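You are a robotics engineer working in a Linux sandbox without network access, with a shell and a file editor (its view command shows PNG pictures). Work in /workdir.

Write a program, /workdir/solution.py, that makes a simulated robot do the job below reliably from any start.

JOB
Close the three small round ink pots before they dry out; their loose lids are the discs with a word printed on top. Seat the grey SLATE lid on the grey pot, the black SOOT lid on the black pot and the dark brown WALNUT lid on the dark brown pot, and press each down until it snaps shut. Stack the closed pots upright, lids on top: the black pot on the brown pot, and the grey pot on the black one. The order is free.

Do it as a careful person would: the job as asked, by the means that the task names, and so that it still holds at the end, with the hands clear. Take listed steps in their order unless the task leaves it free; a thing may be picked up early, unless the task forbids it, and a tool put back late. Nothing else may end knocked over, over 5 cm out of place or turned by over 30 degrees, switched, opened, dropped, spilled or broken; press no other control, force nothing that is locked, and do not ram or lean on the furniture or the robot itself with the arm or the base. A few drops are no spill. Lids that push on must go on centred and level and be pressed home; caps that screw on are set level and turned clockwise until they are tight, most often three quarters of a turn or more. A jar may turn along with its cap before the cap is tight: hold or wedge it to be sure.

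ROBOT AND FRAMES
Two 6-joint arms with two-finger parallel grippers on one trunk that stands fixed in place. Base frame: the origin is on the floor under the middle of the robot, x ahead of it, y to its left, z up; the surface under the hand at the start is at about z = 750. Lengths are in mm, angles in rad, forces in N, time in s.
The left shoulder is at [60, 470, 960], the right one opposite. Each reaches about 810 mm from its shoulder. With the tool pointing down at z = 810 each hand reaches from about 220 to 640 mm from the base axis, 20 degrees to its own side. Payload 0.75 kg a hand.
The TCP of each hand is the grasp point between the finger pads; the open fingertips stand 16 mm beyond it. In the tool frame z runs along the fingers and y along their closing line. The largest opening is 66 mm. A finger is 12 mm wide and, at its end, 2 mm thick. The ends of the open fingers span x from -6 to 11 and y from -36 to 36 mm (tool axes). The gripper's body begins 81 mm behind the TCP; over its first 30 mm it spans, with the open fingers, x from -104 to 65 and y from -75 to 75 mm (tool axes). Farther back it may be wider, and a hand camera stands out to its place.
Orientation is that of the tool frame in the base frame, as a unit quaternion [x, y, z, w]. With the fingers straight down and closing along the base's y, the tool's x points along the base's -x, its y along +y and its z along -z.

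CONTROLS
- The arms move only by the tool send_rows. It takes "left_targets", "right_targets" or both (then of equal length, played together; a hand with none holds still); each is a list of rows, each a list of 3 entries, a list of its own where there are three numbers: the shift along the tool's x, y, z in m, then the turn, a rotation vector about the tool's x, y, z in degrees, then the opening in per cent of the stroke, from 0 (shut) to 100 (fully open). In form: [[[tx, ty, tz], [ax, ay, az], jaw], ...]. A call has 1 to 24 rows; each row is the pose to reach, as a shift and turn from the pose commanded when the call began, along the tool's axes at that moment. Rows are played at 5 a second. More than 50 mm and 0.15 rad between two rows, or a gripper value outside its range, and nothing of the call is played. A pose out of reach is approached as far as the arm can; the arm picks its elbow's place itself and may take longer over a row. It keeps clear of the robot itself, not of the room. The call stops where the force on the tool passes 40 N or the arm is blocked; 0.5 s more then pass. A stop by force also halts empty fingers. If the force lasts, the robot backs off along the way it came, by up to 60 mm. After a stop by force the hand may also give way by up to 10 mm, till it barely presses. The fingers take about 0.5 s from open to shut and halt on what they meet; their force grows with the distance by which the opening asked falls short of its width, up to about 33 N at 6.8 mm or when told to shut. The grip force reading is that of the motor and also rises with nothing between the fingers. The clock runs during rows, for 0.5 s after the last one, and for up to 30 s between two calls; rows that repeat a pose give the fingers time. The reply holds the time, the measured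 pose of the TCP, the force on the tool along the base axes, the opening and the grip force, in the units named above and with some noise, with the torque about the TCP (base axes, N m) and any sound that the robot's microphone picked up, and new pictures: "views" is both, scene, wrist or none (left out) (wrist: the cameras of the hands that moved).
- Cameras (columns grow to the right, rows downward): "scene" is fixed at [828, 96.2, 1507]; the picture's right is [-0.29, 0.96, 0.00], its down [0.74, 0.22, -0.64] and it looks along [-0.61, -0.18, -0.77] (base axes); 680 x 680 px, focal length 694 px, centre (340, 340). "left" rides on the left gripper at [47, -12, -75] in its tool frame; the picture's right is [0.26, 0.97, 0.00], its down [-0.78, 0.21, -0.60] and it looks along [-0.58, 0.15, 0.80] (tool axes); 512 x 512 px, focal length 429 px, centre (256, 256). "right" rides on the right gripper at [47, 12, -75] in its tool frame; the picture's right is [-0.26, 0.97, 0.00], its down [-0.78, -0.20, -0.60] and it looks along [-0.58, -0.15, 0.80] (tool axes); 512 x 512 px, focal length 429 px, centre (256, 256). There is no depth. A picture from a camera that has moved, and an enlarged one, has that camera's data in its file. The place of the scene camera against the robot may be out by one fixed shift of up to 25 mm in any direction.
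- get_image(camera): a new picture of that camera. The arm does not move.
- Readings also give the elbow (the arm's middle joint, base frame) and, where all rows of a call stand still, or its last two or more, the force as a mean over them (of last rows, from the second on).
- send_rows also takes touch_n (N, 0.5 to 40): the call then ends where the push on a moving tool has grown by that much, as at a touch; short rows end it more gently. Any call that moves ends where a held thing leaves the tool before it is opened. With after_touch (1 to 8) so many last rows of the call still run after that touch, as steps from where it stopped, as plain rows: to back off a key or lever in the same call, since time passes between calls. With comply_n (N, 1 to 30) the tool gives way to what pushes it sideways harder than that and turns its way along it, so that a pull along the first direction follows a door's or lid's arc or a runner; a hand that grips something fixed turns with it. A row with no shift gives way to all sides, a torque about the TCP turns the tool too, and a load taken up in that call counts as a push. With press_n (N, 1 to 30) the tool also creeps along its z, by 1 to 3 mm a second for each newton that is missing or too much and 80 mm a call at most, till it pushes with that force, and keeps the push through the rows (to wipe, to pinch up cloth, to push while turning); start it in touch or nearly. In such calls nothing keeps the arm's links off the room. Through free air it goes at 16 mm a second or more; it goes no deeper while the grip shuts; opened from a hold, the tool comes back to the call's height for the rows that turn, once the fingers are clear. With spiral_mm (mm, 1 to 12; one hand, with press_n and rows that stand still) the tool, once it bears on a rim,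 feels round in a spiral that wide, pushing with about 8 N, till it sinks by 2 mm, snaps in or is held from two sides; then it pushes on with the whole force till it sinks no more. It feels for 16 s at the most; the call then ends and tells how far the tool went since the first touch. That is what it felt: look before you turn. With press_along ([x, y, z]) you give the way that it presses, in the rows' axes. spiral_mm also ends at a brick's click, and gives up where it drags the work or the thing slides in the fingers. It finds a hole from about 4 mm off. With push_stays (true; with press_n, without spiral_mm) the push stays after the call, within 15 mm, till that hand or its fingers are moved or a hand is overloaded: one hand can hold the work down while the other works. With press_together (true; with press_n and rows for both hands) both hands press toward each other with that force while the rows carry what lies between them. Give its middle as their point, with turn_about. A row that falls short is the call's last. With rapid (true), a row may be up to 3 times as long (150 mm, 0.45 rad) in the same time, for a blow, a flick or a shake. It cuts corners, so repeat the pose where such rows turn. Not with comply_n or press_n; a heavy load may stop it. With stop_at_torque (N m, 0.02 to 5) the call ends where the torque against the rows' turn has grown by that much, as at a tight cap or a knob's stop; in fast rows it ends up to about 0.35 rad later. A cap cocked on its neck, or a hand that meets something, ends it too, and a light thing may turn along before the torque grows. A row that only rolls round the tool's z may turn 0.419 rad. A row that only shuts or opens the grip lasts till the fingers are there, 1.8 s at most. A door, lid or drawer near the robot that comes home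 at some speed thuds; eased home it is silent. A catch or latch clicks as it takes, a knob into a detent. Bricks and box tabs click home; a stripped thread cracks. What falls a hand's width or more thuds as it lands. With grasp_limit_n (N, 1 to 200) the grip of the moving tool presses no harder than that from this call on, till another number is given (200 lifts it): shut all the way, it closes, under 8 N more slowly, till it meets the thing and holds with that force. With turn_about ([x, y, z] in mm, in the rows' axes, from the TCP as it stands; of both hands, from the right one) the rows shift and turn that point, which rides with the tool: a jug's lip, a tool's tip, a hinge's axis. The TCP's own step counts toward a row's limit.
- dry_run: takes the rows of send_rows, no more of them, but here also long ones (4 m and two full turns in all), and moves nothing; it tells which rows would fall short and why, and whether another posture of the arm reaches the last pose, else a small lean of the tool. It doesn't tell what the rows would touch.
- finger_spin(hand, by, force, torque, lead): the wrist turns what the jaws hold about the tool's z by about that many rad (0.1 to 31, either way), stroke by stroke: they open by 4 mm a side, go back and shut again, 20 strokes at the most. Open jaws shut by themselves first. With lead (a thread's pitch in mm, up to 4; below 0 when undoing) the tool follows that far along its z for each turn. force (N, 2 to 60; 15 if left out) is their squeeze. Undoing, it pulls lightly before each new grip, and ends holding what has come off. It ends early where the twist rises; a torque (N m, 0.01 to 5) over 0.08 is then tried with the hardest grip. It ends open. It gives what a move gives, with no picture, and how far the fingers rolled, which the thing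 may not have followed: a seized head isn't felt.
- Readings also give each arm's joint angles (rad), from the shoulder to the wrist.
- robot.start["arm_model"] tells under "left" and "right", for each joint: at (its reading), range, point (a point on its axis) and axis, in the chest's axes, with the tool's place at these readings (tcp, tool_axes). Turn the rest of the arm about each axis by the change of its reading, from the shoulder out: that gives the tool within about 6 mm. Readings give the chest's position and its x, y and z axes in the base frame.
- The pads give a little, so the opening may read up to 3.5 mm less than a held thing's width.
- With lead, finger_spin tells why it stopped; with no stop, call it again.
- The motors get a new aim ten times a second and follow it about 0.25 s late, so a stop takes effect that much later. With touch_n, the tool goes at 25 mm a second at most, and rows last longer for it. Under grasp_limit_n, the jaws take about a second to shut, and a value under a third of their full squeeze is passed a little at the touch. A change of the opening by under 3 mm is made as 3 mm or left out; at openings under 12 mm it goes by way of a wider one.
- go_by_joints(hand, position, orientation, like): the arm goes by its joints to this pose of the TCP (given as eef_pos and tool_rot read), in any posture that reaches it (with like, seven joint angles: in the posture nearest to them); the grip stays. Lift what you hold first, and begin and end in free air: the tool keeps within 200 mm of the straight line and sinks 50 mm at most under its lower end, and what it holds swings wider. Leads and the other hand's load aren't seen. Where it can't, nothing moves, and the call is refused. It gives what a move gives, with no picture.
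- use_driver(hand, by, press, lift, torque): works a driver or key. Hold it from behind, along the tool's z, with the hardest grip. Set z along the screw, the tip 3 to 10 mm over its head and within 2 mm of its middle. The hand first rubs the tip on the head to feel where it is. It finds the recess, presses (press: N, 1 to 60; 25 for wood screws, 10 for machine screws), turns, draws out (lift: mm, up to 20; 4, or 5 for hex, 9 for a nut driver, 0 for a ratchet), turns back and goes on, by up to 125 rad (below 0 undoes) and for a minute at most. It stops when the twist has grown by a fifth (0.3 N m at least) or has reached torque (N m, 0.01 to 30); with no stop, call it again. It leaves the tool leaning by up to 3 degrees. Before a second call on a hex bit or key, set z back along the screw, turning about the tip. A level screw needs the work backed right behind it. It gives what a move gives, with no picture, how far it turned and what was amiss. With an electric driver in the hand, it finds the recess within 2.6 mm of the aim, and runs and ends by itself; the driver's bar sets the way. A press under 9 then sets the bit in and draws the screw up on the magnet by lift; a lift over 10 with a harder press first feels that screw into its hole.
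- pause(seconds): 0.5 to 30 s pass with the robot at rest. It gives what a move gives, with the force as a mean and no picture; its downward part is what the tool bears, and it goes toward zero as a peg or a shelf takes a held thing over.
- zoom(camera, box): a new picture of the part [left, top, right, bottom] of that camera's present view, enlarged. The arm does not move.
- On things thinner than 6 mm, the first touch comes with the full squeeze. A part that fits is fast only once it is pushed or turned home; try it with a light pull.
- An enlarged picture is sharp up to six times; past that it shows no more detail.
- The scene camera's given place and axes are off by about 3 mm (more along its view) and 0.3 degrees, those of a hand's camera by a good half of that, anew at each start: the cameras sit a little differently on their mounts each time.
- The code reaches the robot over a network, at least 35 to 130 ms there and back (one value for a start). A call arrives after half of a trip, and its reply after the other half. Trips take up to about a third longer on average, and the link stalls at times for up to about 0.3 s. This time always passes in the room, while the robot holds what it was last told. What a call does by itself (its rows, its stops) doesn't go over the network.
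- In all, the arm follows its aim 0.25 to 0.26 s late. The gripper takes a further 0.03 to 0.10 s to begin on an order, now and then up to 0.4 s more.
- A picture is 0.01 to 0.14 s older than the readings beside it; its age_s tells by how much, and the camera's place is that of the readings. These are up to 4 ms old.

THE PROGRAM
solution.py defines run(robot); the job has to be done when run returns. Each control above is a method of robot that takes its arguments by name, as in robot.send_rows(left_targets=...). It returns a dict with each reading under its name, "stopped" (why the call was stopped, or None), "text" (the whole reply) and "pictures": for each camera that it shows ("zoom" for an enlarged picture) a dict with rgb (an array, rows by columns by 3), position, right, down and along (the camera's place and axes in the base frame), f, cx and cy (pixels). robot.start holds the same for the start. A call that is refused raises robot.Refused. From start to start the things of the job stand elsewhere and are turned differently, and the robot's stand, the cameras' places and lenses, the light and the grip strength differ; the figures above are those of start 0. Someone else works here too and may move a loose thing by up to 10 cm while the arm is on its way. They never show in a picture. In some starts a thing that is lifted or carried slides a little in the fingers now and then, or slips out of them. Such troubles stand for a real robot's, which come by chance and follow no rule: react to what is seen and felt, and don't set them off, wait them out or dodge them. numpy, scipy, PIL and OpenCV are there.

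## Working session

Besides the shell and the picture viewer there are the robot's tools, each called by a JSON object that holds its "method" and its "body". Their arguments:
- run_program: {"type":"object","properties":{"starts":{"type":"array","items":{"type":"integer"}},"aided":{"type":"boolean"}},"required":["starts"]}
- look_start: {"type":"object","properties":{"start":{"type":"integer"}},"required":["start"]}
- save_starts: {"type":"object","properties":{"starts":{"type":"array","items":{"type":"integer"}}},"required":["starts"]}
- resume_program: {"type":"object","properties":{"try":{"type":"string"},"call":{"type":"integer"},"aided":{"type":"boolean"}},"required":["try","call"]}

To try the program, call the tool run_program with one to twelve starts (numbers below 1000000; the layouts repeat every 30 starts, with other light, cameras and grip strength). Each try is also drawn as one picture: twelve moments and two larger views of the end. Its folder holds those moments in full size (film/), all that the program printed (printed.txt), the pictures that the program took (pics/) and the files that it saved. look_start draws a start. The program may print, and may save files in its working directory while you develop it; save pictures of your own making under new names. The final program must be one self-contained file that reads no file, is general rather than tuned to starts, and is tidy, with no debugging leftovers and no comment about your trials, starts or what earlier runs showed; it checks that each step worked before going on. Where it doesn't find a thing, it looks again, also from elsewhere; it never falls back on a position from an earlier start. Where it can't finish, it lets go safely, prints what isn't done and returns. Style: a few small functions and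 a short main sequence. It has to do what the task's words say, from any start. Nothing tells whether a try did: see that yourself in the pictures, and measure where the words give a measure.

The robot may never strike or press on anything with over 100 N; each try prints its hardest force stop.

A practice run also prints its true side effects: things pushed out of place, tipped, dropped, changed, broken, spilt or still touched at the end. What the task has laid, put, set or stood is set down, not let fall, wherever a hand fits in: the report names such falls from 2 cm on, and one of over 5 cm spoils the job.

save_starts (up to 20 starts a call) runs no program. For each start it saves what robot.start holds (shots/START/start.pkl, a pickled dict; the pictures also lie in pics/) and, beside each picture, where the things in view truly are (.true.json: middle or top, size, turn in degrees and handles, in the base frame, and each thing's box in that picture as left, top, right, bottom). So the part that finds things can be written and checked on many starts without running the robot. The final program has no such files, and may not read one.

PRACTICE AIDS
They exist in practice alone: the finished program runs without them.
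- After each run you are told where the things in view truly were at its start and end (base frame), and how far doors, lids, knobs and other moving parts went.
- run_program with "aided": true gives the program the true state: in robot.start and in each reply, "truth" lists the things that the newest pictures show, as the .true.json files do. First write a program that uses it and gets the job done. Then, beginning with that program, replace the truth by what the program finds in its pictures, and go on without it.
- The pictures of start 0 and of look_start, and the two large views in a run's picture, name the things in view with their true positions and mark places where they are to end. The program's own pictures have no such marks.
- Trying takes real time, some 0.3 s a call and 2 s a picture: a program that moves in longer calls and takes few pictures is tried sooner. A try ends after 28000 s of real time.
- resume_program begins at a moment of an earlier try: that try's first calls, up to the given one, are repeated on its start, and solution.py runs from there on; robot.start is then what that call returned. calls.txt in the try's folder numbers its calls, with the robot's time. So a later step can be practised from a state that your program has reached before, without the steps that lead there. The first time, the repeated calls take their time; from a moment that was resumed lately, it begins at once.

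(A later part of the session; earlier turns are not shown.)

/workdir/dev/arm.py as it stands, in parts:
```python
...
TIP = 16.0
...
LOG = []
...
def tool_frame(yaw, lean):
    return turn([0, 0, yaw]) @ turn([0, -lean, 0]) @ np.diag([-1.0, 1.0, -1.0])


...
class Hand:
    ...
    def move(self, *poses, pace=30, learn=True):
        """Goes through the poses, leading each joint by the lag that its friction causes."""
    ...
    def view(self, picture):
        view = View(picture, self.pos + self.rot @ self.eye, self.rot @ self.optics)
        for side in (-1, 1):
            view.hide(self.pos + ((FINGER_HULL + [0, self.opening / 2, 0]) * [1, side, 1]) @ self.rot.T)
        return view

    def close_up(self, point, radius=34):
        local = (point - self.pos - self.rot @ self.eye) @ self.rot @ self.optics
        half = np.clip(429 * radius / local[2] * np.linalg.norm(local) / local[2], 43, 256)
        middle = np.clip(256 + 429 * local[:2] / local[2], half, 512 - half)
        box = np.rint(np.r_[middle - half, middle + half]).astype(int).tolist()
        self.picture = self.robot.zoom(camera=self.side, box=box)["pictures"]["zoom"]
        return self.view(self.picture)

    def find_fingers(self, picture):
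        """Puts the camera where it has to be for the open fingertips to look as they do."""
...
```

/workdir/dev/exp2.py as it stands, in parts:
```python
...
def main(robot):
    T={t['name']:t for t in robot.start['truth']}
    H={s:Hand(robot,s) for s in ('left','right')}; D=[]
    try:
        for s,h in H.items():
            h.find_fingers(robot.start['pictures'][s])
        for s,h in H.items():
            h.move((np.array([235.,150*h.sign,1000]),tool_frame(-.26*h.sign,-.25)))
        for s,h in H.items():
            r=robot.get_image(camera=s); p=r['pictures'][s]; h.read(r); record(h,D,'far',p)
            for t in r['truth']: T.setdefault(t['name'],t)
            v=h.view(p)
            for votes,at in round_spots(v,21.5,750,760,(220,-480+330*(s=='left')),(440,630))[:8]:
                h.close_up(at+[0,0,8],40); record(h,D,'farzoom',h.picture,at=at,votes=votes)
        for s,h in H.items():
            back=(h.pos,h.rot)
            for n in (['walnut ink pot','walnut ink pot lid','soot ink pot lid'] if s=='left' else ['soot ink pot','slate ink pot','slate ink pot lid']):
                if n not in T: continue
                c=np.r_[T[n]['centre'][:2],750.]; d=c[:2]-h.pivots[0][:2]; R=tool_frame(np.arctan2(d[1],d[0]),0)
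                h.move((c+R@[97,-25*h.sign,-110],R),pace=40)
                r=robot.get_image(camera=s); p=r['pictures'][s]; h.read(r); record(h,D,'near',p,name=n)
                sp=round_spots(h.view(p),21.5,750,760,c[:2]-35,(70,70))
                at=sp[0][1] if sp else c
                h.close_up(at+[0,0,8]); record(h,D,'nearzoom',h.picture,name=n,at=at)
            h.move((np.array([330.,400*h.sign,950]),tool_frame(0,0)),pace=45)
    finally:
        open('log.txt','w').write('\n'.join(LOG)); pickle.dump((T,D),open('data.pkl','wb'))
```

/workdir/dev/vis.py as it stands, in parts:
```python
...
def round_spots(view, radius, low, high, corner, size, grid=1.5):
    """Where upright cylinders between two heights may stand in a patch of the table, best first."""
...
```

{"method": "run_program", "body": {"starts": [1,3,4,6,7,8,9,10,11,12,13,14], "aided": true}}

```text
start 1: the program crashed; ended at 5 s after 3 calls; force stops 0; side effects: none; picture: runs/006_start1/film.png
truly, at the start (base frame, mm): walnut ink pot middle [448.0, 108.0, 758.0], turned -86.0 degrees; soot ink pot middle [383.0, 7.0, 759.0], turned -163.0 degrees; slate ink pot middle [426.0, -182.0, 757.0], turned -55.0 degrees; walnut ink pot lid middle [310.0, 90.0, 753.0], turned -90.0 degrees; soot ink pot lid middle [310.0, -50.0, 753.0], turned -90.0 degrees; slate ink pot lid middle [310.0, -190.0, 753.0], turned -90.0 degrees; washi tape roll middle [360.0, -310.0, 757.0], turned -90.0 degrees; album tie middle [609.0, -257.0, 753.0]; album tie middle [628.0, -280.0, 753.0]; striped album page middle [660.0, -133.0, 782.0], turned to -0.0 degrees (shut 0.0, open 180.0); olive album page middle [657.0, -133.0, 773.0], turned to -0.0 degrees (shut 0.0, open 180.0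); lace tag middle [667.0, -122.0, 785.0], turned -44.0 degrees; brown album page middle [658.0, -133.0, 764.0], turned to -0.0 degrees (shut 0.0, open 180.0); paper bag album middle [656.0, -130.0, 767.0], turned -66.0 degrees; grid craft mat middle [659.0, -279.0, 751.0], turned -90.0 degrees; floral pull-out card middle [704.0, -212.0, 785.0], turned -66.0 degrees
truly, at the end (base frame, mm): walnut ink pot middle [448.0, 108.0, 758.0], turned -86.0 degrees; soot ink pot middle [383.0, 7.0, 759.0], turned -163.0 degrees; slate ink pot middle [426.0, -182.0, 757.0], turned -55.0 degrees; walnut ink pot lid middle [310.0, 90.0, 753.0], turned -90.0 degrees; soot ink pot lid middle [310.0, -50.0, 753.0], turned -90.0 degrees; slate ink pot lid middle [310.0, -190.0, 753.0], turned -90.0 degrees; washi tape roll middle [360.0, -310.0, 757.0], turned -90.0 degrees; chipboard card middle [545.0, 245.0, 750.0], turned -87.0 degrees; album tie middle [593.0, 131.0, 752.0]; journal card middle [585.0, 29.0, 766.0], turned 114.0 degrees
truly, parts that move: striped album page turns from 0 (shut) to 180 (open) degrees: -0 at the start, -0 to -0 on the way, -0 at the end; olive album page turns from 0 (shut) to 180 (open) degrees: -0 at the start, -0 to -0 on the way, -0 at the end; brown album page turns from 0 (shut) to 180 (open) degrees: -0 at the start, -0 to -0 on the way, -0 at the end
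Traceback (most recent call last):
  File "solution.py", line 5, in run
    exp2.main(robot)
    ~~~~~~~~~^^^^^^^
  File "/workdir/dev/exp2.py", line 14, in main
    r=robot.get_image(camera=s); p=r['pictures'][s]; h.read(r); record(h,D,'far',p)
                                                     ~~~~~~^^^
  File "/workdir/dev/arm.py", line 70, in read
    self.pos = np.array(reply[self.side + "_eef_pos"])
                        ~~~~~^^^^^^^^^^^^^^^^^^^^^^^^
KeyError: 'left_eef_pos'

start 3: the program crashed; ended at 6 s after 3 calls; force stops 0; side effects: none; picture: runs/006_start3/film.png
truly, at the start (base frame, mm): walnut ink pot middle [443.0, -49.0, 758.0], turned 147.0 degrees; soot ink pot middle [337.0, 14.0, 759.0], turned -66.0 degrees; slate ink pot middle [475.0, -289.0, 757.0], turned 122.0 degrees; walnut ink pot lid middle [360.0, 90.0, 753.0], turned -90.0 degrees; soot ink pot lid middle [360.0, -50.0, 753.0], turned -90.0 degrees; washi tape roll middle [410.0, -310.0, 757.0], turned -90.0 degrees; slate ink pot lid middle [360.0, -190.0, 753.0], turned -90.0 degrees; journal card middle [635.0, 29.0, 766.0], turned 114.0 degrees; red album page middle [644.0, 13.0, 766.0], turned to 180.5 degrees (shut 0.0, open 180.0); album tie middle [643.0, 131.0, 752.0]; chipboard card middle [595.0, 245.0, 750.0], turned -87.0 degrees; album cover middle [642.0, 13.0, 756.0], turned to 180.5 degrees (shut 0.0, open 180.0); album tie middle [659.0, -257.0, 753.0]; album tie middle [662.0, 123.0, 752.0]; album tie middle [678.0, -280.0, 753.0]; grid craft mat middle [709.0, -279.0, 751.0], turned -90.0 degrees
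truly, at the end (base frame, mm): walnut ink pot middle [443.0, -49.0, 758.0], turned 147.0 degrees; soot ink pot middle [337.0, 14.0, 759.0], turned -66.0 degrees; slate ink pot middle [475.0, -289.0, 757.0], turned 122.0 degrees; walnut ink pot lid middle [360.0, 90.0, 753.0], turned -90.0 degrees; soot ink pot lid middle [360.0, -50.0, 753.0], turned -90.0 degrees; slate ink pot lid middle [360.0, -190.0, 753.0], turned -90.0 degrees; washi tape roll middle [410.0, -310.0, 757.0], turned -90.0 degrees
truly, parts that move: red album page turns from 0 (shut) to 180 (open) degrees: 180.5 at the start, 180.5 to 180.5 on the way, 180.5 at the end; album cover turns from 0 (shut) to 180 (open) degrees: 180.5 at the start, 180.5 to 180.5 on the way, 180.5 at the end; striped album page turns from 0 (shut) to 180 (open) degrees: -0 at the start, -0 to -0 on the way, -0 at the end; olive album page turns from 0 (shut) to 180 (open) degrees: -0 at the start, -0 to -0 on the way, -0 at the end; brown album page turns from 0 (shut) to 180 (open) degrees: -0 at the start, -0 to -0 on the way, -0 at the end
Traceback (most recent call last):
  File "solution.py", line 5, in run
    exp2.main(robot)
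    ~~~~~~~~~^^^^^^^
  File "/workdir/dev/exp2.py", line 14, in main
    r=robot.get_image(camera=s); p=r['pictures'][s]; h.read(r); record(h,D,'far',p)
                                                     ~~~~~~^^^
  File "/workdir/dev/arm.py", line 70, in read
    self.pos = np.array(reply[self.side + "_eef_pos"])
                        ~~~~~^^^^^^^^^^^^^^^^^^^^^^^^
KeyError: 'left_eef_pos'

start 4: the program crashed; ended at 4 s after 3 calls; force stops 0; side effects: none; picture: runs/006_start4/film.png
truly, at the start (base frame, mm): walnut ink pot middle [363.0, 214.0, 758.0], turned 140.0 degrees; soot ink pot middle [373.0, 56.0, 759.0], turned -106.0 degrees; slate ink pot middle [445.0, -110.0, 757.0], turned 172.0 degrees; walnut ink pot lid middle [310.0, 140.0, 753.0], turned -90.0 degrees; soot ink pot lid middle [310.0, 0.0, 753.0], turned -90.0 degrees; slate ink pot lid middle [310.0, -140.0, 753.0], turned -90.0 degrees; washi tape roll middle [360.0, -260.0, 757.0], turned -90.0 degrees; chipboard card middle [545.0, 295.0, 750.0], turned -87.0 degrees; album tie middle [593.0, 181.0, 752.0]; album tie middle [612.0, 173.0, 752.0]; journal card middle [585.0, 79.0, 766.0], turned 114.0 degrees; chipboard tag middle [535.0, 430.0, 750.0], turned -2.0 degrees; red album page middle [594.0, 63.0, 766.0], turned to 180.5 degrees (shut 0.0, open 180.0); album tie middle [609.0, -207.0, 753.0]; album cover middle [592.0, 63.0, 756.0], turned to 180.5 degrees (shut 0.0, open 180.0); striped album page middle [660.0, -83.0, 782.0], turned to -0.0 degrees (shut 0.0, open 180.0)
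truly, at the end (base frame, mm): walnut ink pot middle [363.0, 214.0, 758.0], turned 140.0 degrees; soot ink pot middle [373.0, 56.0, 759.0], turned -106.0 degrees; slate ink pot middle [445.0, -110.0, 757.0], turned 172.0 degrees; walnut ink pot lid middle [310.0, 140.0, 753.0], turned -90.0 degrees; soot ink pot lid middle [310.0, 0.0, 753.0], turned -90.0 degrees; slate ink pot lid middle [310.0, -140.0, 753.0], turned -90.0 degrees; washi tape roll middle [360.0, -260.0, 757.0], turned -90.0 degrees; chipboard card middle [545.0, 295.0, 750.0], turned -87.0 degrees; journal card middle [585.0, 79.0, 766.0], turned 114.0 degrees; album tie middle [593.0, 181.0, 752.0]; red album page middle [594.0, 63.0, 766.0], turned to 180.5 degrees (shut 0.0, open 180.0); album cover middle [592.0, 63.0, 756.0], turned to 180.5 degrees (shut 0.0, open 180.0); album tie middle [612.0, 173.0, 752.0]; album tie middle [609.0, -207.0, 753.0]
truly, parts that move: red album page turns from 0 (shut) to 180 (open) degrees: 180.5 at the start, 180.5 to 180.5 on the way, 180.5 at the end; album cover turns from 0 (shut) to 180 (open) degrees: 180.5 at the start, 180.5 to 180.5 on the way, 180.5 at the end; striped album page turns from 0 (shut) to 180 (open) degrees: -0 at the start, -0 to -0 on the way, -0 at the end; olive album page turns from 0 (shut) to 180 (open) degrees: -0 at the start, -0 to -0 on the way, -0 at the end; brown album page turns from 0 (shut) to 180 (open) degrees: -0 at the start, -0 to -0 on the way, -0 at the end
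Traceback (most recent call last):
  File "solution.py", line 5, in run
    exp2.main(robot)
    ~~~~~~~~~^^^^^^^
  File "/workdir/dev/exp2.py", line 14, in main
    r=robot.get_image(camera=s); p=r['pictures'][s]; h.read(r); record(h,D,'far',p)
                                                     ~~~~~~^^^
  File "/workdir/dev/arm.py", line 70, in read
    self.pos = np.array(reply[self.side + "_eef_pos"])
                        ~~~~~^^^^^^^^^^^^^^^^^^^^^^^^
KeyError: 'left_eef_pos'

start 6: the program crashed; ended at 4 s after 3 calls; force stops 0; side effects: none; picture: runs/006_start6/film.png
truly, at the start (base frame, mm): walnut ink pot middle [437.0, 85.0, 758.0], turned -78.0 degrees; soot ink pot middle [414.0, -20.0, 759.0], turned 10.0 degrees; slate ink pot middle [378.0, -175.0, 757.0], turned 100.0 degrees; walnut ink pot lid middle [310.0, 90.0, 753.0], turned -90.0 degrees; soot ink pot lid middle [310.0, -50.0, 753.0], turned -90.0 degrees; chipboard card middle [545.0, 245.0, 750.0], turned -87.0 degrees; album tie middle [593.0, 131.0, 752.0]; slate ink pot lid middle [310.0, -190.0, 753.0], turned -90.0 degrees; album tie middle [612.0, 123.0, 752.0]; journal card middle [585.0, 29.0, 766.0], turned 114.0 degrees; red album page middle [594.0, 13.0, 766.0], turned to 180.5 degrees (shut 0.0, open 180.0); album cover middle [592.0, 13.0, 756.0], turned to 180.5 degrees (shut 0.0, open 180.0); washi tape roll middle [360.0, -310.0, 757.0], turned -90.0 degrees; chipboard tag middle [535.0, 380.0, 750.0], turned -2.0 degrees; chipboard card middle [640.0, 250.0, 750.0], turned -94.0 degrees; chipboard tag middle [645.0, 380.0, 750.0], turned 3.0 degrees
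truly, at the end (base frame, mm): walnut ink pot middle [437.0, 85.0, 758.0], turned -78.0 degrees; soot ink pot middle [414.0, -20.0, 759.0], turned 10.0 degrees; slate ink pot middle [378.0, -175.0, 757.0], turned 100.0 degrees; walnut ink pot lid middle [310.0, 90.0, 753.0], turned -90.0 degrees; soot ink pot lid middle [310.0, -50.0, 753.0], turned -90.0 degrees; slate ink pot lid middle [310.0, -190.0, 753.0], turned -90.0 degrees; washi tape roll middle [360.0, -310.0, 757.0], turned -90.0 degrees; chipboard card middle [545.0, 245.0, 750.0], turned -87.0 degrees; album tie middle [593.0, 131.0, 752.0]; journal card middle [585.0, 29.0, 766.0], turned 114.0 degrees; chipboard tag middle [535.0, 380.0, 750.0], turned -2.0 degrees
truly, parts that move: red album page turns from 0 (shut) to 180 (open) degrees: 180.5 at the start, 180.5 to 180.5 on the way, 180.5 at the end; album cover turns from 0 (shut) to 180 (open) degrees: 180.5 at the start, 180.5 to 180.5 on the way, 180.5 at the end; striped album page turns from 0 (shut) to 180 (open) degrees: -0 at the start, -0 to -0 on the way, -0 at the end; olive album page turns from 0 (shut) to 180 (open) degrees: -0 at the start, -0 to -0 on the way, -0 at the end
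Traceback (most recent call last):
  File "solution.py", line 5, in run
    exp2.main(robot)
    ~~~~~~~~~^^^^^^^
  File "/workdir/dev/exp2.py", line 14, in main
    r=robot.get_image(camera=s); p=r['pictures'][s]; h.read(r); record(h,D,'far',p)
                                                     ~~~~~~^^^
  File "/workdir/dev/arm.py", line 70, in read
    self.pos = np.array(reply[self.side + "_eef_pos"])
                        ~~~~~^^^^^^^^^^^^^^^^^^^^^^^^
KeyError: 'left_eef_pos'

start 7: the program crashed; ended at 5 s after 3 calls; force stops 0; side effects: none; picture: runs/006_start7/film.png
truly, at the start (base frame, mm): walnut ink pot middle [558.0, 136.0, 758.0], turned 92.0 degrees; soot ink pot middle [483.0, 27.0, 759.0], turned 15.0 degrees; slate ink pot middle [433.0, -122.0, 757.0], turned -145.0 degrees; walnut ink pot lid middle [410.0, 90.0, 753.0], turned -90.0 degrees; soot ink pot lid middle [410.0, -50.0, 753.0], turned -90.0 degrees; slate ink pot lid middle [410.0, -190.0, 753.0], turned -90.0 degrees; washi tape roll middle [460.0, -310.0, 757.0], turned -90.0 degrees; chipboard card middle [645.0, 245.0, 750.0], turned -87.0 degrees; chipboard tag middle [635.0, 380.0, 750.0], turned -2.0 degrees; album tie middle [693.0, 131.0, 752.0]; journal card middle [685.0, 30.0, 766.0], turned 114.0 degrees; red album page middle [694.0, 13.0, 766.0], turned to 180.5 degrees (shut 0.0, open 180.0); album tie middle [709.0, -257.0, 753.0]; album cover middle [692.0, 13.0, 756.0], turned to 180.5 degrees (shut 0.0, open 180.0); album tie middle [712.0, 124.0, 752.0]; striped album page middle [760.0, -133.0, 782.0], turned to -0.0 degrees (shut 0.0, open 180.0)
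truly, at the end (base frame, mm): walnut ink pot middle [558.0, 136.0, 758.0], turned 92.0 degrees; soot ink pot middle [483.0, 27.0, 759.0], turned 15.0 degrees; slate ink pot middle [433.0, -122.0, 757.0], turned -145.0 degrees; walnut ink pot lid middle [410.0, 90.0, 753.0], turned -90.0 degrees; soot ink pot lid middle [410.0, -50.0, 753.0], turned -90.0 degrees; slate ink pot lid middle [410.0, -190.0, 753.0], turned -90.0 degrees; washi tape roll middle [460.0, -310.0, 757.0], turned -90.0 degrees
truly, parts that move: red album page turns from 0 (shut) to 180 (open) degrees: 180.5 at the start, 180.5 to 180.5 on the way, 180.5 at the end; album cover turns from 0 (shut) to 180 (open) degrees: 180.5 at the start, 180.5 to 180.5 on the way, 180.5 at the end; striped album page turns from 0 (shut) to 180 (open) degrees: -0 at the start, -0 to -0 on the way, -0 at the end; olive album page turns from 0 (shut) to 180 (open) degrees: -0 at the start, -0 to -0 on the way, -0 at the end; brown album page turns from 0 (shut) to 180 (open) degrees: -0 at the start, -0 to -0 on the way, -0 at the end
Traceback (most recent call last):
  File "solution.py", line 5, in run
    exp2.main(robot)
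    ~~~~~~~~~^^^^^^^
  File "/workdir/dev/exp2.py", line 14, in main
    r=robot.get_image(camera=s); p=r['pictures'][s]; h.read(r); record(h,D,'far',p)
                                                     ~~~~~~^^^
  File "/workdir/dev/arm.py", line 70, in read
    self.pos = np.array(reply[self.side + "_eef_pos"])
                        ~~~~~^^^^^^^^^^^^^^^^^^^^^^^^
KeyError: 'left_eef_pos'

start 8: the program crashed; ended at 5 s after 3 calls; force stops 0; side effects: none; picture: runs/006_start8/film.png
truly, at the start (base frame, mm): walnut ink pot middle [468.0, 15.0, 758.0], turned -9.0 degrees; soot ink pot middle [465.0, -69.0, 759.0], turned 68.0 degrees; slate ink pot middle [512.0, -254.0, 757.0], turned -68.0 degrees; walnut ink pot lid middle [360.0, 90.0, 753.0], turned -90.0 degrees; soot ink pot lid middle [360.0, -50.0, 753.0], turned -90.0 degrees; slate ink pot lid middle [360.0, -190.0, 753.0], turned -90.0 degrees; washi tape roll middle [410.0, -310.0, 757.0], turned -90.0 degrees; journal card middle [635.0, 29.0, 766.0], turned 114.0 degrees; red album page middle [644.0, 13.0, 766.0], turned to 180.5 degrees (shut 0.0, open 180.0); album cover middle [642.0, 13.0, 756.0], turned to 180.5 degrees (shut 0.0, open 180.0); album tie middle [643.0, 131.0, 752.0]; album tie middle [662.0, 123.0, 752.0]; chipboard card middle [595.0, 245.0, 750.0], turned -87.0 degrees; lace tag middle [717.0, -122.0, 785.0], turned -44.0 degrees; striped album page middle [710.0, -133.0, 782.0], turned to -0.0 degrees (shut 0.0, open 180.0); olive album page middle [707.0, -133.0, 773.0], turned to -0.0 degrees (shut 0.0, open 180.0)
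truly, at the end (base frame, mm): walnut ink pot middle [468.0, 15.0, 758.0], turned -9.0 degrees; soot ink pot middle [465.0, -69.0, 759.0], turned 68.0 degrees; slate ink pot middle [512.0, -254.0, 757.0], turned -68.0 degrees; walnut ink pot lid middle [360.0, 90.0, 753.0], turned -90.0 degrees; soot ink pot lid middle [360.0, -50.0, 753.0], turned -90.0 degrees; slate ink pot lid middle [360.0, -190.0, 753.0], turned -90.0 degrees; washi tape roll middle [410.0, -310.0, 757.0], turned -90.0 degrees
truly, parts that move: red album page turns from 0 (shut) to 180 (open) degrees: 180.5 at the start, 180.5 to 180.5 on the way, 180.5 at the end; album cover turns from 0 (shut) to 180 (open) degrees: 180.5 at the start, 180.5 to 180.5 on the way, 180.5 at the end; striped album page turns from 0 (shut) to 180 (open) degrees: -0 at the start, -0 to -0 on the way, -0 at the end; olive album page turns from 0 (shut) to 180 (open) degrees: -0 at the start, -0 to -0 on the way, -0 at the end; brown album page turns from 0 (shut) to 180 (open) degrees: -0 at the start, -0 to -0 on the way, -0 at the end
Traceback (most recent call last):
  File "solution.py", line 5, in run
    exp2.main(robot)
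    ~~~~~~~~~^^^^^^^
  File "/workdir/dev/exp2.py", line 14, in main
    r=robot.get_image(camera=s); p=r['pictures'][s]; h.read(r); record(h,D,'far',p)
                                                     ~~~~~~^^^
  File "/workdir/dev/arm.py", line 70, in read
    self.pos = np.array(reply[self.side + "_eef_pos"])
                        ~~~~~^^^^^^^^^^^^^^^^^^^^^^^^
KeyError: 'left_eef_pos'

start 9: the program crashed; ended at 5 s after 3 calls; force stops 0; side effects: none; picture: runs/006_start9/film.png
truly, at the start (base frame, mm): walnut ink pot middle [382.0, 25.0, 758.0], turned 62.0 degrees; soot ink pot middle [456.0, -91.0, 759.0], turned 128.0 degrees; slate ink pot middle [344.0, -284.0, 757.0], turned 49.0 degrees; walnut ink pot lid middle [360.0, 90.0, 753.0], turned -90.0 degrees; soot ink pot lid middle [360.0, -50.0, 753.0], turned -90.0 degrees; washi tape roll middle [410.0, -310.0, 757.0], turned -90.0 degrees; slate ink pot lid middle [360.0, -190.0, 753.0], turned -90.0 degrees; album tie middle [659.0, -257.0, 753.0]; album tie middle [678.0, -280.0, 753.0]; journal card middle [635.0, 29.0, 766.0], turned 114.0 degrees; red album page middle [644.0, 13.0, 766.0], turned to 180.5 degrees (shut 0.0, open 180.0); album cover middle [642.0, 13.0, 756.0], turned to 180.5 degrees (shut 0.0, open 180.0); album tie middle [643.0, 131.0, 752.0]; chipboard card middle [595.0, 245.0, 750.0], turned -87.0 degrees; grid craft mat middle [709.0, -279.0, 751.0], turned -90.0 degrees; album tie middle [662.0, 123.0, 752.0]
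truly, at the end (base frame, mm): walnut ink pot middle [382.0, 25.0, 758.0], turned 62.0 degrees; soot ink pot middle [456.0, -91.0, 759.0], turned 128.0 degrees; slate ink pot middle [344.0, -284.0, 757.0], turned 49.0 degrees; walnut ink pot lid middle [360.0, 90.0, 753.0], turned -90.0 degrees; soot ink pot lid middle [360.0, -50.0, 753.0], turned -90.0 degrees; slate ink pot lid middle [360.0, -190.0, 753.0], turned -90.0 degrees; washi tape roll middle [410.0, -310.0, 757.0], turned -90.0 degrees; chipboard card middle [595.0, 245.0, 750.0], turned -87.0 degrees
truly, parts that move: red album page turns from 0 (shut) to 180 (open) degrees: 180.5 at the start, 180.5 to 180.5 on the way, 180.5 at the end; album cover turns from 0 (shut) to 180 (open) degrees: 180.5 at the start, 180.5 to 180.5 on the way, 180.5 at the end; striped album page turns from 0 (shut) to 180 (open) degrees: -0 at the start, -0 to -0 on the way, -0 at the end; olive album page turns from 0 (shut) to 180 (open) degrees: -0 at the start, -0 to -0 on the way, -0 at the end; brown album page turns from 0 (shut) to 180 (open) degrees: -0 at the start, -0 to -0 on the way, -0 at the end
Traceback (most recent call last):
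  File "solution.py", line 5, in run
    exp2.main(robot)
    ~~~~~~~~~^^^^^^^
  File "/workdir/dev/exp2.py", line 14, in main
    r=robot.get_image(camera=s); p=r['pictures'][s]; h.read(r); record(h,D,'far',p)
                                                     ~~~~~~^^^
  File "/workdir/dev/arm.py", line 70, in read
    self.pos = np.array(reply[self.side + "_eef_pos"])
                        ~~~~~^^^^^^^^^^^^^^^^^^^^^^^^
KeyError: 'left_eef_pos'

start 10: the program crashed; ended at 4 s after 3 calls; force stops 0; side effects: none; picture: runs/006_start10/film.png
truly, at the start (base frame, mm): walnut ink pot middle [339.0, 206.0, 758.0], turned -44.0 degrees; soot ink pot middle [471.0, -28.0, 759.0], turned -57.0 degrees; slate ink pot middle [506.0, -106.0, 757.0], turned -67.0 degrees; walnut ink pot lid middle [360.0, 140.0, 753.0], turned -90.0 degrees; soot ink pot lid middle [360.0, 0.0, 753.0], turned -90.0 degrees; slate ink pot lid middle [360.0, -140.0, 753.0], turned -90.0 degrees; washi tape roll middle [410.0, -260.0, 757.0], turned -90.0 degrees; journal card middle [635.0, 79.0, 766.0], turned 114.0 degrees; red album page middle [644.0, 63.0, 766.0], turned to 180.5 degrees (shut 0.0, open 180.0); chipboard card middle [595.0, 295.0, 750.0], turned -87.0 degrees; album cover middle [642.0, 63.0, 756.0], turned to 180.5 degrees (shut 0.0, open 180.0); album tie middle [643.0, 181.0, 752.0]; album tie middle [659.0, -207.0, 753.0]; album tie middle [662.0, 173.0, 752.0]
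truly, at the end (base frame, mm): walnut ink pot middle [339.0, 206.0, 758.0], turned -44.0 degrees; soot ink pot middle [471.0, -28.0, 759.0], turned -57.0 degrees; slate ink pot middle [506.0, -106.0, 757.0], turned -67.0 degrees; walnut ink pot lid middle [360.0, 140.0, 753.0], turned -90.0 degrees; soot ink pot lid middle [360.0, 0.0, 753.0], turned -90.0 degrees; slate ink pot lid middle [360.0, -140.0, 753.0], turned -90.0 degrees; washi tape roll middle [410.0, -260.0, 757.0], turned -90.0 degrees
truly, parts that move: red album page turns from 0 (shut) to 180 (open) degrees: 180.5 at the start, 180.5 to 180.5 on the way, 180.5 at the end; album cover turns from 0 (shut) to 180 (open) degrees: 180.5 at the start, 180.5 to 180.5 on the way, 180.5 at the end
Traceback (most recent call last):
  File "solution.py", line 5, in run
    exp2.main(robot)
    ~~~~~~~~~^^^^^^^
  File "/workdir/dev/exp2.py", line 14, in main
    r=robot.get_image(camera=s); p=r['pictures'][s]; h.read(r); record(h,D,'far',p)
                                                     ~~~~~~^^^
  File "/workdir/dev/arm.py", line 70, in read
    self.pos = np.array(reply[self.side + "_eef_pos"])
                        ~~~~~^^^^^^^^^^^^^^^^^^^^^^^^
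KeyError: 'left_eef_pos'

start 11: the program crashed; ended at 5 s after 3 calls; force stops 0; side effects: none; picture: runs/006_start11/film.png
truly, at the start (base frame, mm): walnut ink pot middle [452.0, 48.0, 758.0], turned 107.0 degrees; soot ink pot middle [445.0, -34.0, 759.0], turned -156.0 degrees; slate ink pot middle [481.0, -319.0, 757.0], turned 139.0 degrees; walnut ink pot lid middle [360.0, 90.0, 753.0], turned -90.0 degrees; soot ink pot lid middle [360.0, -50.0, 753.0], turned -90.0 degrees; washi tape roll middle [410.0, -310.0, 757.0], turned -90.0 degrees; slate ink pot lid middle [360.0, -190.0, 753.0], turned -90.0 degrees; album tie middle [659.0, -257.0, 753.0]; journal card middle [635.0, 30.0, 766.0], turned 114.0 degrees; album tie middle [678.0, -280.0, 753.0]; red album page middle [644.0, 13.0, 766.0], turned to 180.5 degrees (shut 0.0, open 180.0); album cover middle [642.0, 13.0, 756.0], turned to 180.5 degrees (shut 0.0, open 180.0); chipboard card middle [595.0, 245.0, 750.0], turned -87.0 degrees; album tie middle [643.0, 131.0, 752.0]; album tie middle [662.0, 124.0, 752.0]; grid craft mat middle [709.0, -279.0, 751.0], turned -90.0 degrees
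truly, at the end (base frame, mm): walnut ink pot middle [452.0, 48.0, 758.0], turned 107.0 degrees; soot ink pot middle [445.0, -34.0, 759.0], turned -156.0 degrees; slate ink pot middle [481.0, -319.0, 757.0], turned 139.0 degrees; walnut ink pot lid middle [360.0, 90.0, 753.0], turned -90.0 degrees; soot ink pot lid middle [360.0, -50.0, 753.0], turned -90.0 degrees; slate ink pot lid middle [360.0, -190.0, 753.0], turned -90.0 degrees; washi tape roll middle [410.0, -310.0, 757.0], turned -90.0 degrees; chipboard card middle [595.0, 245.0, 750.0], turned -87.0 degrees
truly, parts that move: red album page turns from 0 (shut) to 180 (open) degrees: 180.5 at the start, 180.5 to 180.5 on the way, 180.5 at the end; album cover turns from 0 (shut) to 180 (open) degrees: 180.5 at the start, 180.5 to 180.5 on the way, 180.5 at the end; striped album page turns from 0 (shut) to 180 (open) degrees: -0 at the start, -0 to -0 on the way, -0 at the end; olive album page turns from 0 (shut) to 180 (open) degrees: -0 at the start, -0 to -0 on the way, -0 at the end; brown album page turns from 0 (shut) to 180 (open) degrees: -0 at the start, -0 to -0 on the way, -0 at the end
Traceback (most recent call last):
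  File "solution.py", line 5, in run
    exp2.main(robot)
    ~~~~~~~~~^^^^^^^
  File "/workdir/dev/exp2.py", line 14, in main
    r=robot.get_image(camera=s); p=r['pictures'][s]; h.read(r); record(h,D,'far',p)
                                                     ~~~~~~^^^
  File "/workdir/dev/arm.py", line 70, in read
    self.pos = np.array(reply[self.side + "_eef_pos"])
                        ~~~~~^^^^^^^^^^^^^^^^^^^^^^^^
KeyError: 'left_eef_pos'

start 12: the program crashed; ended at 4 s after 3 calls; force stops 0; side effects: none; picture: runs/006_start12/film.png
truly, at the start (base frame, mm): walnut ink pot middle [543.0, 126.0, 758.0], turned -129.0 degrees; soot ink pot middle [391.0, -69.0, 759.0], turned 7.0 degrees; slate ink pot middle [560.0, -191.0, 757.0], turned 160.0 degrees; walnut ink pot lid middle [410.0, 140.0, 753.0], turned -90.0 degrees; soot ink pot lid middle [410.0, 0.0, 753.0], turned -90.0 degrees; slate ink pot lid middle [410.0, -140.0, 753.0], turned -90.0 degrees; washi tape roll middle [460.0, -260.0, 757.0], turned -90.0 degrees; album tie middle [709.0, -207.0, 753.0]; album tie middle [728.0, -230.0, 753.0]; striped album page middle [760.0, -83.0, 782.0], turned to -0.0 degrees (shut 0.0, open 180.0); olive album page middle [757.0, -83.0, 773.0], turned to -0.0 degrees (shut 0.0, open 180.0); red album page middle [694.0, 63.0, 766.0], turned to 180.5 degrees (shut 0.0, open 180.0); lace tag middle [767.0, -72.0, 785.0], turned -44.0 degrees; journal card middle [685.0, 79.0, 766.0], turned 114.0 degrees; brown album page middle [758.0, -83.0, 764.0], turned to -0.0 degrees (shut 0.0, open 180.0); paper bag album middle [756.0, -80.0, 767.0], turned -66.0 degrees
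truly, at the end (base frame, mm): walnut ink pot middle [543.0, 126.0, 758.0], turned -129.0 degrees; soot ink pot middle [391.0, -69.0, 759.0], turned 7.0 degrees; slate ink pot middle [560.0, -191.0, 757.0], turned 160.0 degrees; walnut ink pot lid middle [410.0, 140.0, 753.0], turned -90.0 degrees; soot ink pot lid middle [410.0, 0.0, 753.0], turned -90.0 degrees; slate ink pot lid middle [410.0, -140.0, 753.0], turned -90.0 degrees; washi tape roll middle [460.0, -260.0, 757.0], turned -90.0 degrees
truly, parts that move: striped album page turns from 0 (shut) to 180 (open) degrees: -0 at the start, -0 to -0 on the way, -0 at the end; olive album page turns from 0 (shut) to 180 (open) degrees: -0 at the start, -0 to -0 on the way, -0 at the end; red album page turns from 0 (shut) to 180 (open) degrees: 180.5 at the start, 180.5 to 180.5 on the way, 180.5 at the end; brown album page turns from 0 (shut) to 180 (open) degrees: -0 at the start, -0 to -0 on the way, -0 at the end
Traceback (most recent call last):
  File "solution.py", line 5, in run
    exp2.main(robot)
    ~~~~~~~~~^^^^^^^
  File "/workdir/dev/exp2.py", line 14, in main
    r=robot.get_image(camera=s); p=r['pictures'][s]; h.read(r); record(h,D,'far',p)
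                                                     ~~~~~~^^^
  File "/workdir/dev/arm.py", line 70, in read
    self.pos = np.array(reply[self.side + "_eef_pos"])
                        ~~~~~^^^^^^^^^^^^^^^^^^^^^^^^
KeyError: 'left_eef_pos'

start 13: the program crashed; ended at 4 s after 3 calls; force stops 0; side effects: none; picture: runs/006_start13/film.png
truly, at the start (base frame, mm): walnut ink pot middle [510.0, 3.0, 758.0], turned 158.0 degrees; soot ink pot middle [428.0, -116.0, 759.0], turned -153.0 degrees; slate ink pot middle [540.0, -120.0, 757.0], turned -170.0 degrees; walnut ink pot lid middle [410.0, 90.0, 753.0], turned -90.0 degrees; soot ink pot lid middle [410.0, -50.0, 753.0], turned -90.0 degrees; slate ink pot lid middle [410.0, -190.0, 753.0], turned -90.0 degrees; washi tape roll middle [460.0, -310.0, 757.0], turned -90.0 degrees; album tie middle [709.0, -257.0, 753.0]; chipboard card middle [645.0, 245.0, 750.0], turned -87.0 degrees; journal card middle [685.0, 29.0, 766.0], turned 114.0 degrees; red album page middle [694.0, 13.0, 766.0], turned to 180.5 degrees (shut 0.0, open 180.0); album tie middle [693.0, 131.0, 752.0]; album cover middle [692.0, 13.0, 756.0], turned to 180.5 degrees (shut 0.0, open 180.0); album tie middle [728.0, -280.0, 753.0]; striped album page middle [760.0, -133.0, 782.0], turned to -0.0 degrees (shut 0.0, open 180.0); olive album page middle [757.0, -133.0, 773.0], turned to -0.0 degrees (shut 0.0, open 180.0)
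truly, at the end (base frame, mm): walnut ink pot middle [510.0, 3.0, 758.0], turned 158.0 degrees; soot ink pot middle [428.0, -116.0, 759.0], turned -153.0 degrees; slate ink pot middle [540.0, -120.0, 757.0], turned -170.0 degrees; walnut ink pot lid middle [410.0, 90.0, 753.0], turned -90.0 degrees; soot ink pot lid middle [410.0, -50.0, 753.0], turned -90.0 degrees; slate ink pot lid middle [410.0, -190.0, 753.0], turned -90.0 degrees; washi tape roll middle [460.0, -310.0, 757.0], turned -90.0 degrees
truly, parts that move: red album page turns from 0 (shut) to 180 (open) degrees: 180.5 at the start, 180.5 to 180.5 on the way, 180.5 at the end; album cover turns from 0 (shut) to 180 (open) degrees: 180.5 at the start, 180.5 to 180.5 on the way, 180.5 at the end; striped album page turns from 0 (shut) to 180 (open) degrees: -0 at the start, -0 to -0 on the way, -0 at the end; olive album page turns from 0 (shut) to 180 (open) degrees: -0 at the start, -0 to -0 on the way, -0 at the end; brown album page turns from 0 (shut) to 180 (open) degrees: -0 at the start, -0 to -0 on the way, -0 at the end
Traceback (most recent call last):
  File "solution.py", line 5, in run
    exp2.main(robot)
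    ~~~~~~~~~^^^^^^^
  File "/workdir/dev/exp2.py", line 14, in main
    r=robot.get_image(camera=s); p=r['pictures'][s]; h.read(r); record(h,D,'far',p)
                                                     ~~~~~~^^^
  File "/workdir/dev/arm.py", line 70, in read
    self.pos = np.array(reply[self.side + "_eef_pos"])
                        ~~~~~^^^^^^^^^^^^^^^^^^^^^^^^
KeyError: 'left_eef_pos'

start 14: the program crashed; ended at 4 s after 3 calls; force stops 0; side effects: none; picture: runs/006_start14/film.png
truly, at the start (base frame, mm): walnut ink pot middle [383.0, 77.0, 758.0], turned -90.0 degrees; soot ink pot middle [491.0, -19.0, 759.0], turned 132.0 degrees; slate ink pot middle [432.0, -148.0, 757.0], turned -19.0 degrees; walnut ink pot lid middle [360.0, 140.0, 753.0], turned -90.0 degrees; soot ink pot lid middle [360.0, 0.0, 753.0], turned -90.0 degrees; slate ink pot lid middle [360.0, -140.0, 753.0], turned -90.0 degrees; washi tape roll middle [410.0, -260.0, 757.0], turned -90.0 degrees; chipboard card middle [595.0, 295.0, 750.0], turned -87.0 degrees; album tie middle [643.0, 181.0, 752.0]; journal card middle [635.0, 80.0, 766.0], turned 114.0 degrees; red album page middle [644.0, 63.0, 766.0], turned to 180.5 degrees (shut 0.0, open 180.0); album tie middle [662.0, 174.0, 752.0]; album cover middle [642.0, 63.0, 756.0], turned to 180.5 degrees (shut 0.0, open 180.0); chipboard tag middle [585.0, 430.0, 750.0], turned -2.0 degrees; chipboard card middle [690.0, 300.0, 750.0], turned -94.0 degrees; album tie middle [659.0, -207.0, 753.0]
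truly, at the end (base frame, mm): walnut ink pot middle [383.0, 77.0, 758.0], turned -90.0 degrees; soot ink pot middle [491.0, -19.0, 759.0], turned 132.0 degrees; slate ink pot middle [432.0, -148.0, 757.0], turned -19.0 degrees; walnut ink pot lid middle [360.0, 140.0, 753.0], turned -90.0 degrees; soot ink pot lid middle [360.0, 0.0, 753.0], turned -90.0 degrees; slate ink pot lid middle [360.0, -140.0, 753.0], turned -90.0 degrees; washi tape roll middle [410.0, -260.0, 757.0], turned -90.0 degrees
truly, parts that move: red album page turns from 0 (shut) to 180 (open) degrees: 180.5 at the start, 180.5 to 180.5 on the way, 180.5 at the end; album cover turns from 0 (shut) to 180 (open) degrees: 180.5 at the start, 180.5 to 180.5 on the way, 180.5 at the end
Traceback (most recent call last):
  File "solution.py", line 5, in run
    exp2.main(robot)
    ~~~~~~~~~^^^^^^^
  File "/workdir/dev/exp2.py", line 14, in main
    r=robot.get_image(camera=s); p=r['pictures'][s]; h.read(r); record(h,D,'far',p)
                                                     ~~~~~~^^^
  File "/workdir/dev/arm.py", line 70, in read
    self.pos = np.array(reply[self.side + "_eef_pos"])
                        ~~~~~^^^^^^^^^^^^^^^^^^^^^^^^
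KeyError: 'left_eef_pos'
```

```bash
cd /workdir/dev; sed -i 's/ h.read(r);//' exp2.py; sed -i "s/for t in r\['truth'\]/for t in r.get('truth',[])/" exp2.py; rm -rf ../runs/006_*
```

```text
(no output)
```

{"method": "run_program", "body": {"starts": [1], "aided": true}}

```text
start 1: the program ran to its end; ended at 26 s after 40 calls; force stops 0; side effects: none; picture: runs/007_start1/film.png
truly, at the start (base frame, mm): walnut ink pot middle [448.0, 108.0, 758.0], turned -86.0 degrees; soot ink pot middle [383.0, 7.0, 759.0], turned -163.0 degrees; slate ink pot middle [426.0, -182.0, 757.0], turned -55.0 degrees; walnut ink pot lid middle [310.0, 90.0, 753.0], turned -90.0 degrees; soot ink pot lid middle [310.0, -50.0, 753.0], turned -90.0 degrees; slate ink pot lid middle [310.0, -190.0, 753.0], turned -90.0 degrees; washi tape roll middle [360.0, -310.0, 757.0], turned -90.0 degrees; album tie middle [609.0, -257.0, 753.0]; album tie middle [628.0, -280.0, 753.0]; striped album page middle [660.0, -133.0, 782.0], turned to -0.0 degrees (shut 0.0, open 180.0); olive album page middle [657.0, -133.0, 773.0], turned to -0.0 degrees (shut 0.0, open 180.0); lace tag middle [667.0, -122.0, 785.0], turned -44.0 degrees; brown album page middle [658.0, -133.0, 764.0], turned to -0.0 degrees (shut 0.0, open 180.0); paper bag album middle [656.0, -130.0, 767.0], turned -66.0 degrees; grid craft mat middle [659.0, -279.0, 751.0], turned -90.0 degrees; floral pull-out card middle [704.0, -212.0, 785.0], turned -66.0 degrees
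truly, at the end (base frame, mm): walnut ink pot middle [448.0, 108.0, 758.0], turned -86.0 degrees; soot ink pot middle [383.0, 7.0, 759.0], turned -163.0 degrees; slate ink pot middle [426.0, -182.0, 757.0], turned -55.0 degrees; walnut ink pot lid middle [310.0, 90.0, 753.0], turned -90.0 degrees; soot ink pot lid middle [310.0, -50.0, 753.0], turned -90.0 degrees; washi tape roll middle [360.0, -310.0, 757.0], turned -90.0 degrees; slate ink pot lid middle [310.0, -190.0, 753.0], turned -90.0 degrees; chipboard tag middle [535.0, 380.0, 750.0], turned -2.0 degrees; torn blotted tag middle [528.0, 515.0, 750.0], turned -76.0 degrees; colored pencil middle [335.0, 634.0, 753.0], turned -117.0 degrees; rubber stamp middle [525.0, -575.0, 764.0], turned -84.0 degrees; chipboard card middle [545.0, 245.0, 750.0], turned -87.0 degrees; colored pencil middle [348.0, 701.0, 753.0], turned -103.0 degrees; rubber stamp middle [585.0, -572.0, 764.0], turned -95.0 degrees; album tie middle [609.0, -257.0, 753.0]; chipboard tag middle [645.0, 380.0, 750.0], turned 3.0 degrees
truly, parts that move: striped album page turns from 0 (shut) to 180 (open) degrees: -0 at the start, -0 to -0 on the way, -0 at the end; olive album page turns from 0 (shut) to 180 (open) degrees: -0 at the start, -0 to -0 on the way, -0 at the end; brown album page turns from 0 (shut) to 180 (open) degrees: -0 at the start, -0 to -0 on the way, -0 at the end; red album page turns from 0 (shut) to 180 (open) degrees: 180.5 at the start, 180.5 to 180.5 on the way, 180.5 at the end; album cover turns from 0 (shut) to 180 (open) degrees: 180.5 at the start, 180.5 to 180.5 on the way, 180.5 at the end; hole punch lever turns from 0 (shut) to 22 (open) degrees: -0 at the start, -0 to -0 on the way, -0 at the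 end
```

```bash
cd /workdir/dev; cat > c2.py <<'E'
from dbg import *
import sys
T,D=pickle.load(open(sys.argv[1]+'/data.pkl','rb'))
def im(d,s):
    a=d['pic']['rgb'].astype(float); return cv2.resize((255*(a/max(120,np.percentile(a,99))).clip(0,1)**.6).astype(np.uint8),(s,s),interpolation=cv2.INTER_AREA)
A=[im(d,300) for d in D if d['kind'] in('far','near')]
B=[im(d,120) for d in D if d['kind'] in('farzoom','nearzoom')]
while len(B)%10: B.append(B[0]*0)
cv2.imwrite('m.png',np.vstack([np.hstack(A[:4]),np.hstack(A[4:8])]+[np.hstack(B[i:i+10]) for i in range(0,len(B),10)])[:,:,::-1])
for d in D:
    if d['kind']=='farzoom': print(d['side'],d['at'],round(float(d['votes']),2))
E
python3 c2.py ../runs/007_start1
```

```text
left [452.5 105.  750. ] 0.81
left [313.   94.5 750. ] 0.8
left [383.5   9.  750. ] 0.55
left [578.5  97.5 750. ] 0.49
left [530.5  31.5 750. ] 0.47
left [602.5 106.5 750. ] 0.47
left [505.  -55.5 750. ] 0.46
left [566.5 -63.  750. ] 0.45
right [ 334.  -190.5  750. ] 0.81
right [ 455.5 -174.   750. ] 0.8
right [322.  -52.5 750. ] 0.71
right [527.5 -39.  750. ] 0.5
right [ 628. -231.  750.] 0.48
right [ 569.5 -220.5  750. ] 0.48
right [ 220.  -181.5  750. ] 0.47
right [ 622.  -280.5  750. ] 0.47
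```

View /workdir/dev/m.png

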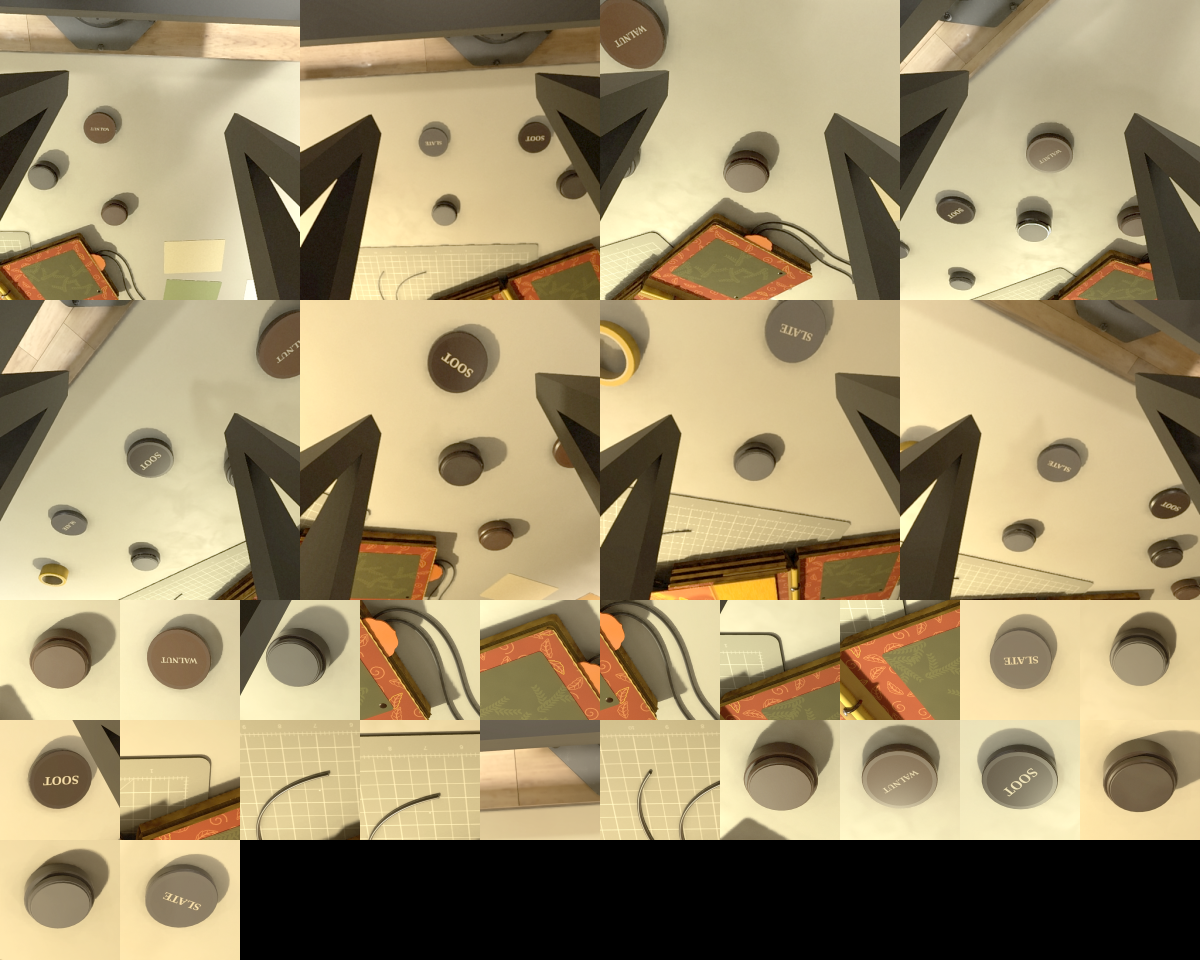

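```bash
cd /workdir/dev; cat > exp2.py <<'E'
from arm import *
import pickle
def record(h,D,kind,pic,**k):
    D.append(dict(kind=kind,pic=pic,side=h.side,pos=h.pos,rot=h.read_rot,eye=h.eye,optics=h.optics,opening=h.opening,**k))
def over(h,c,height,yaw=None):
    d=c[:2]-h.pivots[0][:2]; R=tool_frame(np.arctan2(d[1],d[0]) if yaw is None else yaw,0)
    tip=np.array([0,0,TIP]); ray=R@(tip-h.eye)
    h.move((c+ray*height/ray[2]-R@tip,R),pace=45)
def main(robot):
    T={t['name']:t for t in robot.start['truth']}
    H={s:Hand(robot,s) for s in ('left','right')}; D=[]
    park=lambda h:h.move((np.array([300.,430*h.sign,980]),tool_frame(0,0)),pace=45)
    try:
        for s,h in H.items():
            h.find_fingers(robot.start['pictures'][s])
        park(H['right'])
        for s,h in H.items():
            over(h,np.array([450.,140*h.sign,750]),330,-.26*h.sign)
            r=robot.get_image(camera=s); p=r['pictures'][s]; record(h,D,'far',p)
            for t in r.get('truth',[]): T.setdefault(t['name'],t)
            v=h.view(p)
            for votes,at in round_spots(v,21.5,750,760,(220,-480+330*(s=='left')),(440,630))[:7]:
                h.close_up(at+[0,0,8],40); record(h,D,'farzoom',h.picture,at=at,votes=votes)
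            for n in (['walnut ink pot','walnut ink pot lid','soot ink pot'] if s=='left' else ['soot ink pot lid','soot ink pot','slate ink pot','slate ink pot lid']):
                if n not in T: continue
                c=np.r_[T[n]['centre'][:2],750.]; over(h,c,130)
                r=robot.get_image(camera=s); p=r['pictures'][s]; record(h,D,'near',p,name=n)
                sp=round_spots(h.view(p),21.5,750,760,c[:2]-35,(70,70))
                at=sp[0][1] if sp else c
                h.close_up(at+[0,0,8]); record(h,D,'nearzoom',h.picture,name=n,at=at)
            if s=='left': park(h)
    finally:
        open('log.txt','w').write('\n'.join(LOG)); pickle.dump((T,D),open('data.pkl','wb'))
E
```

```text
(no output)
```

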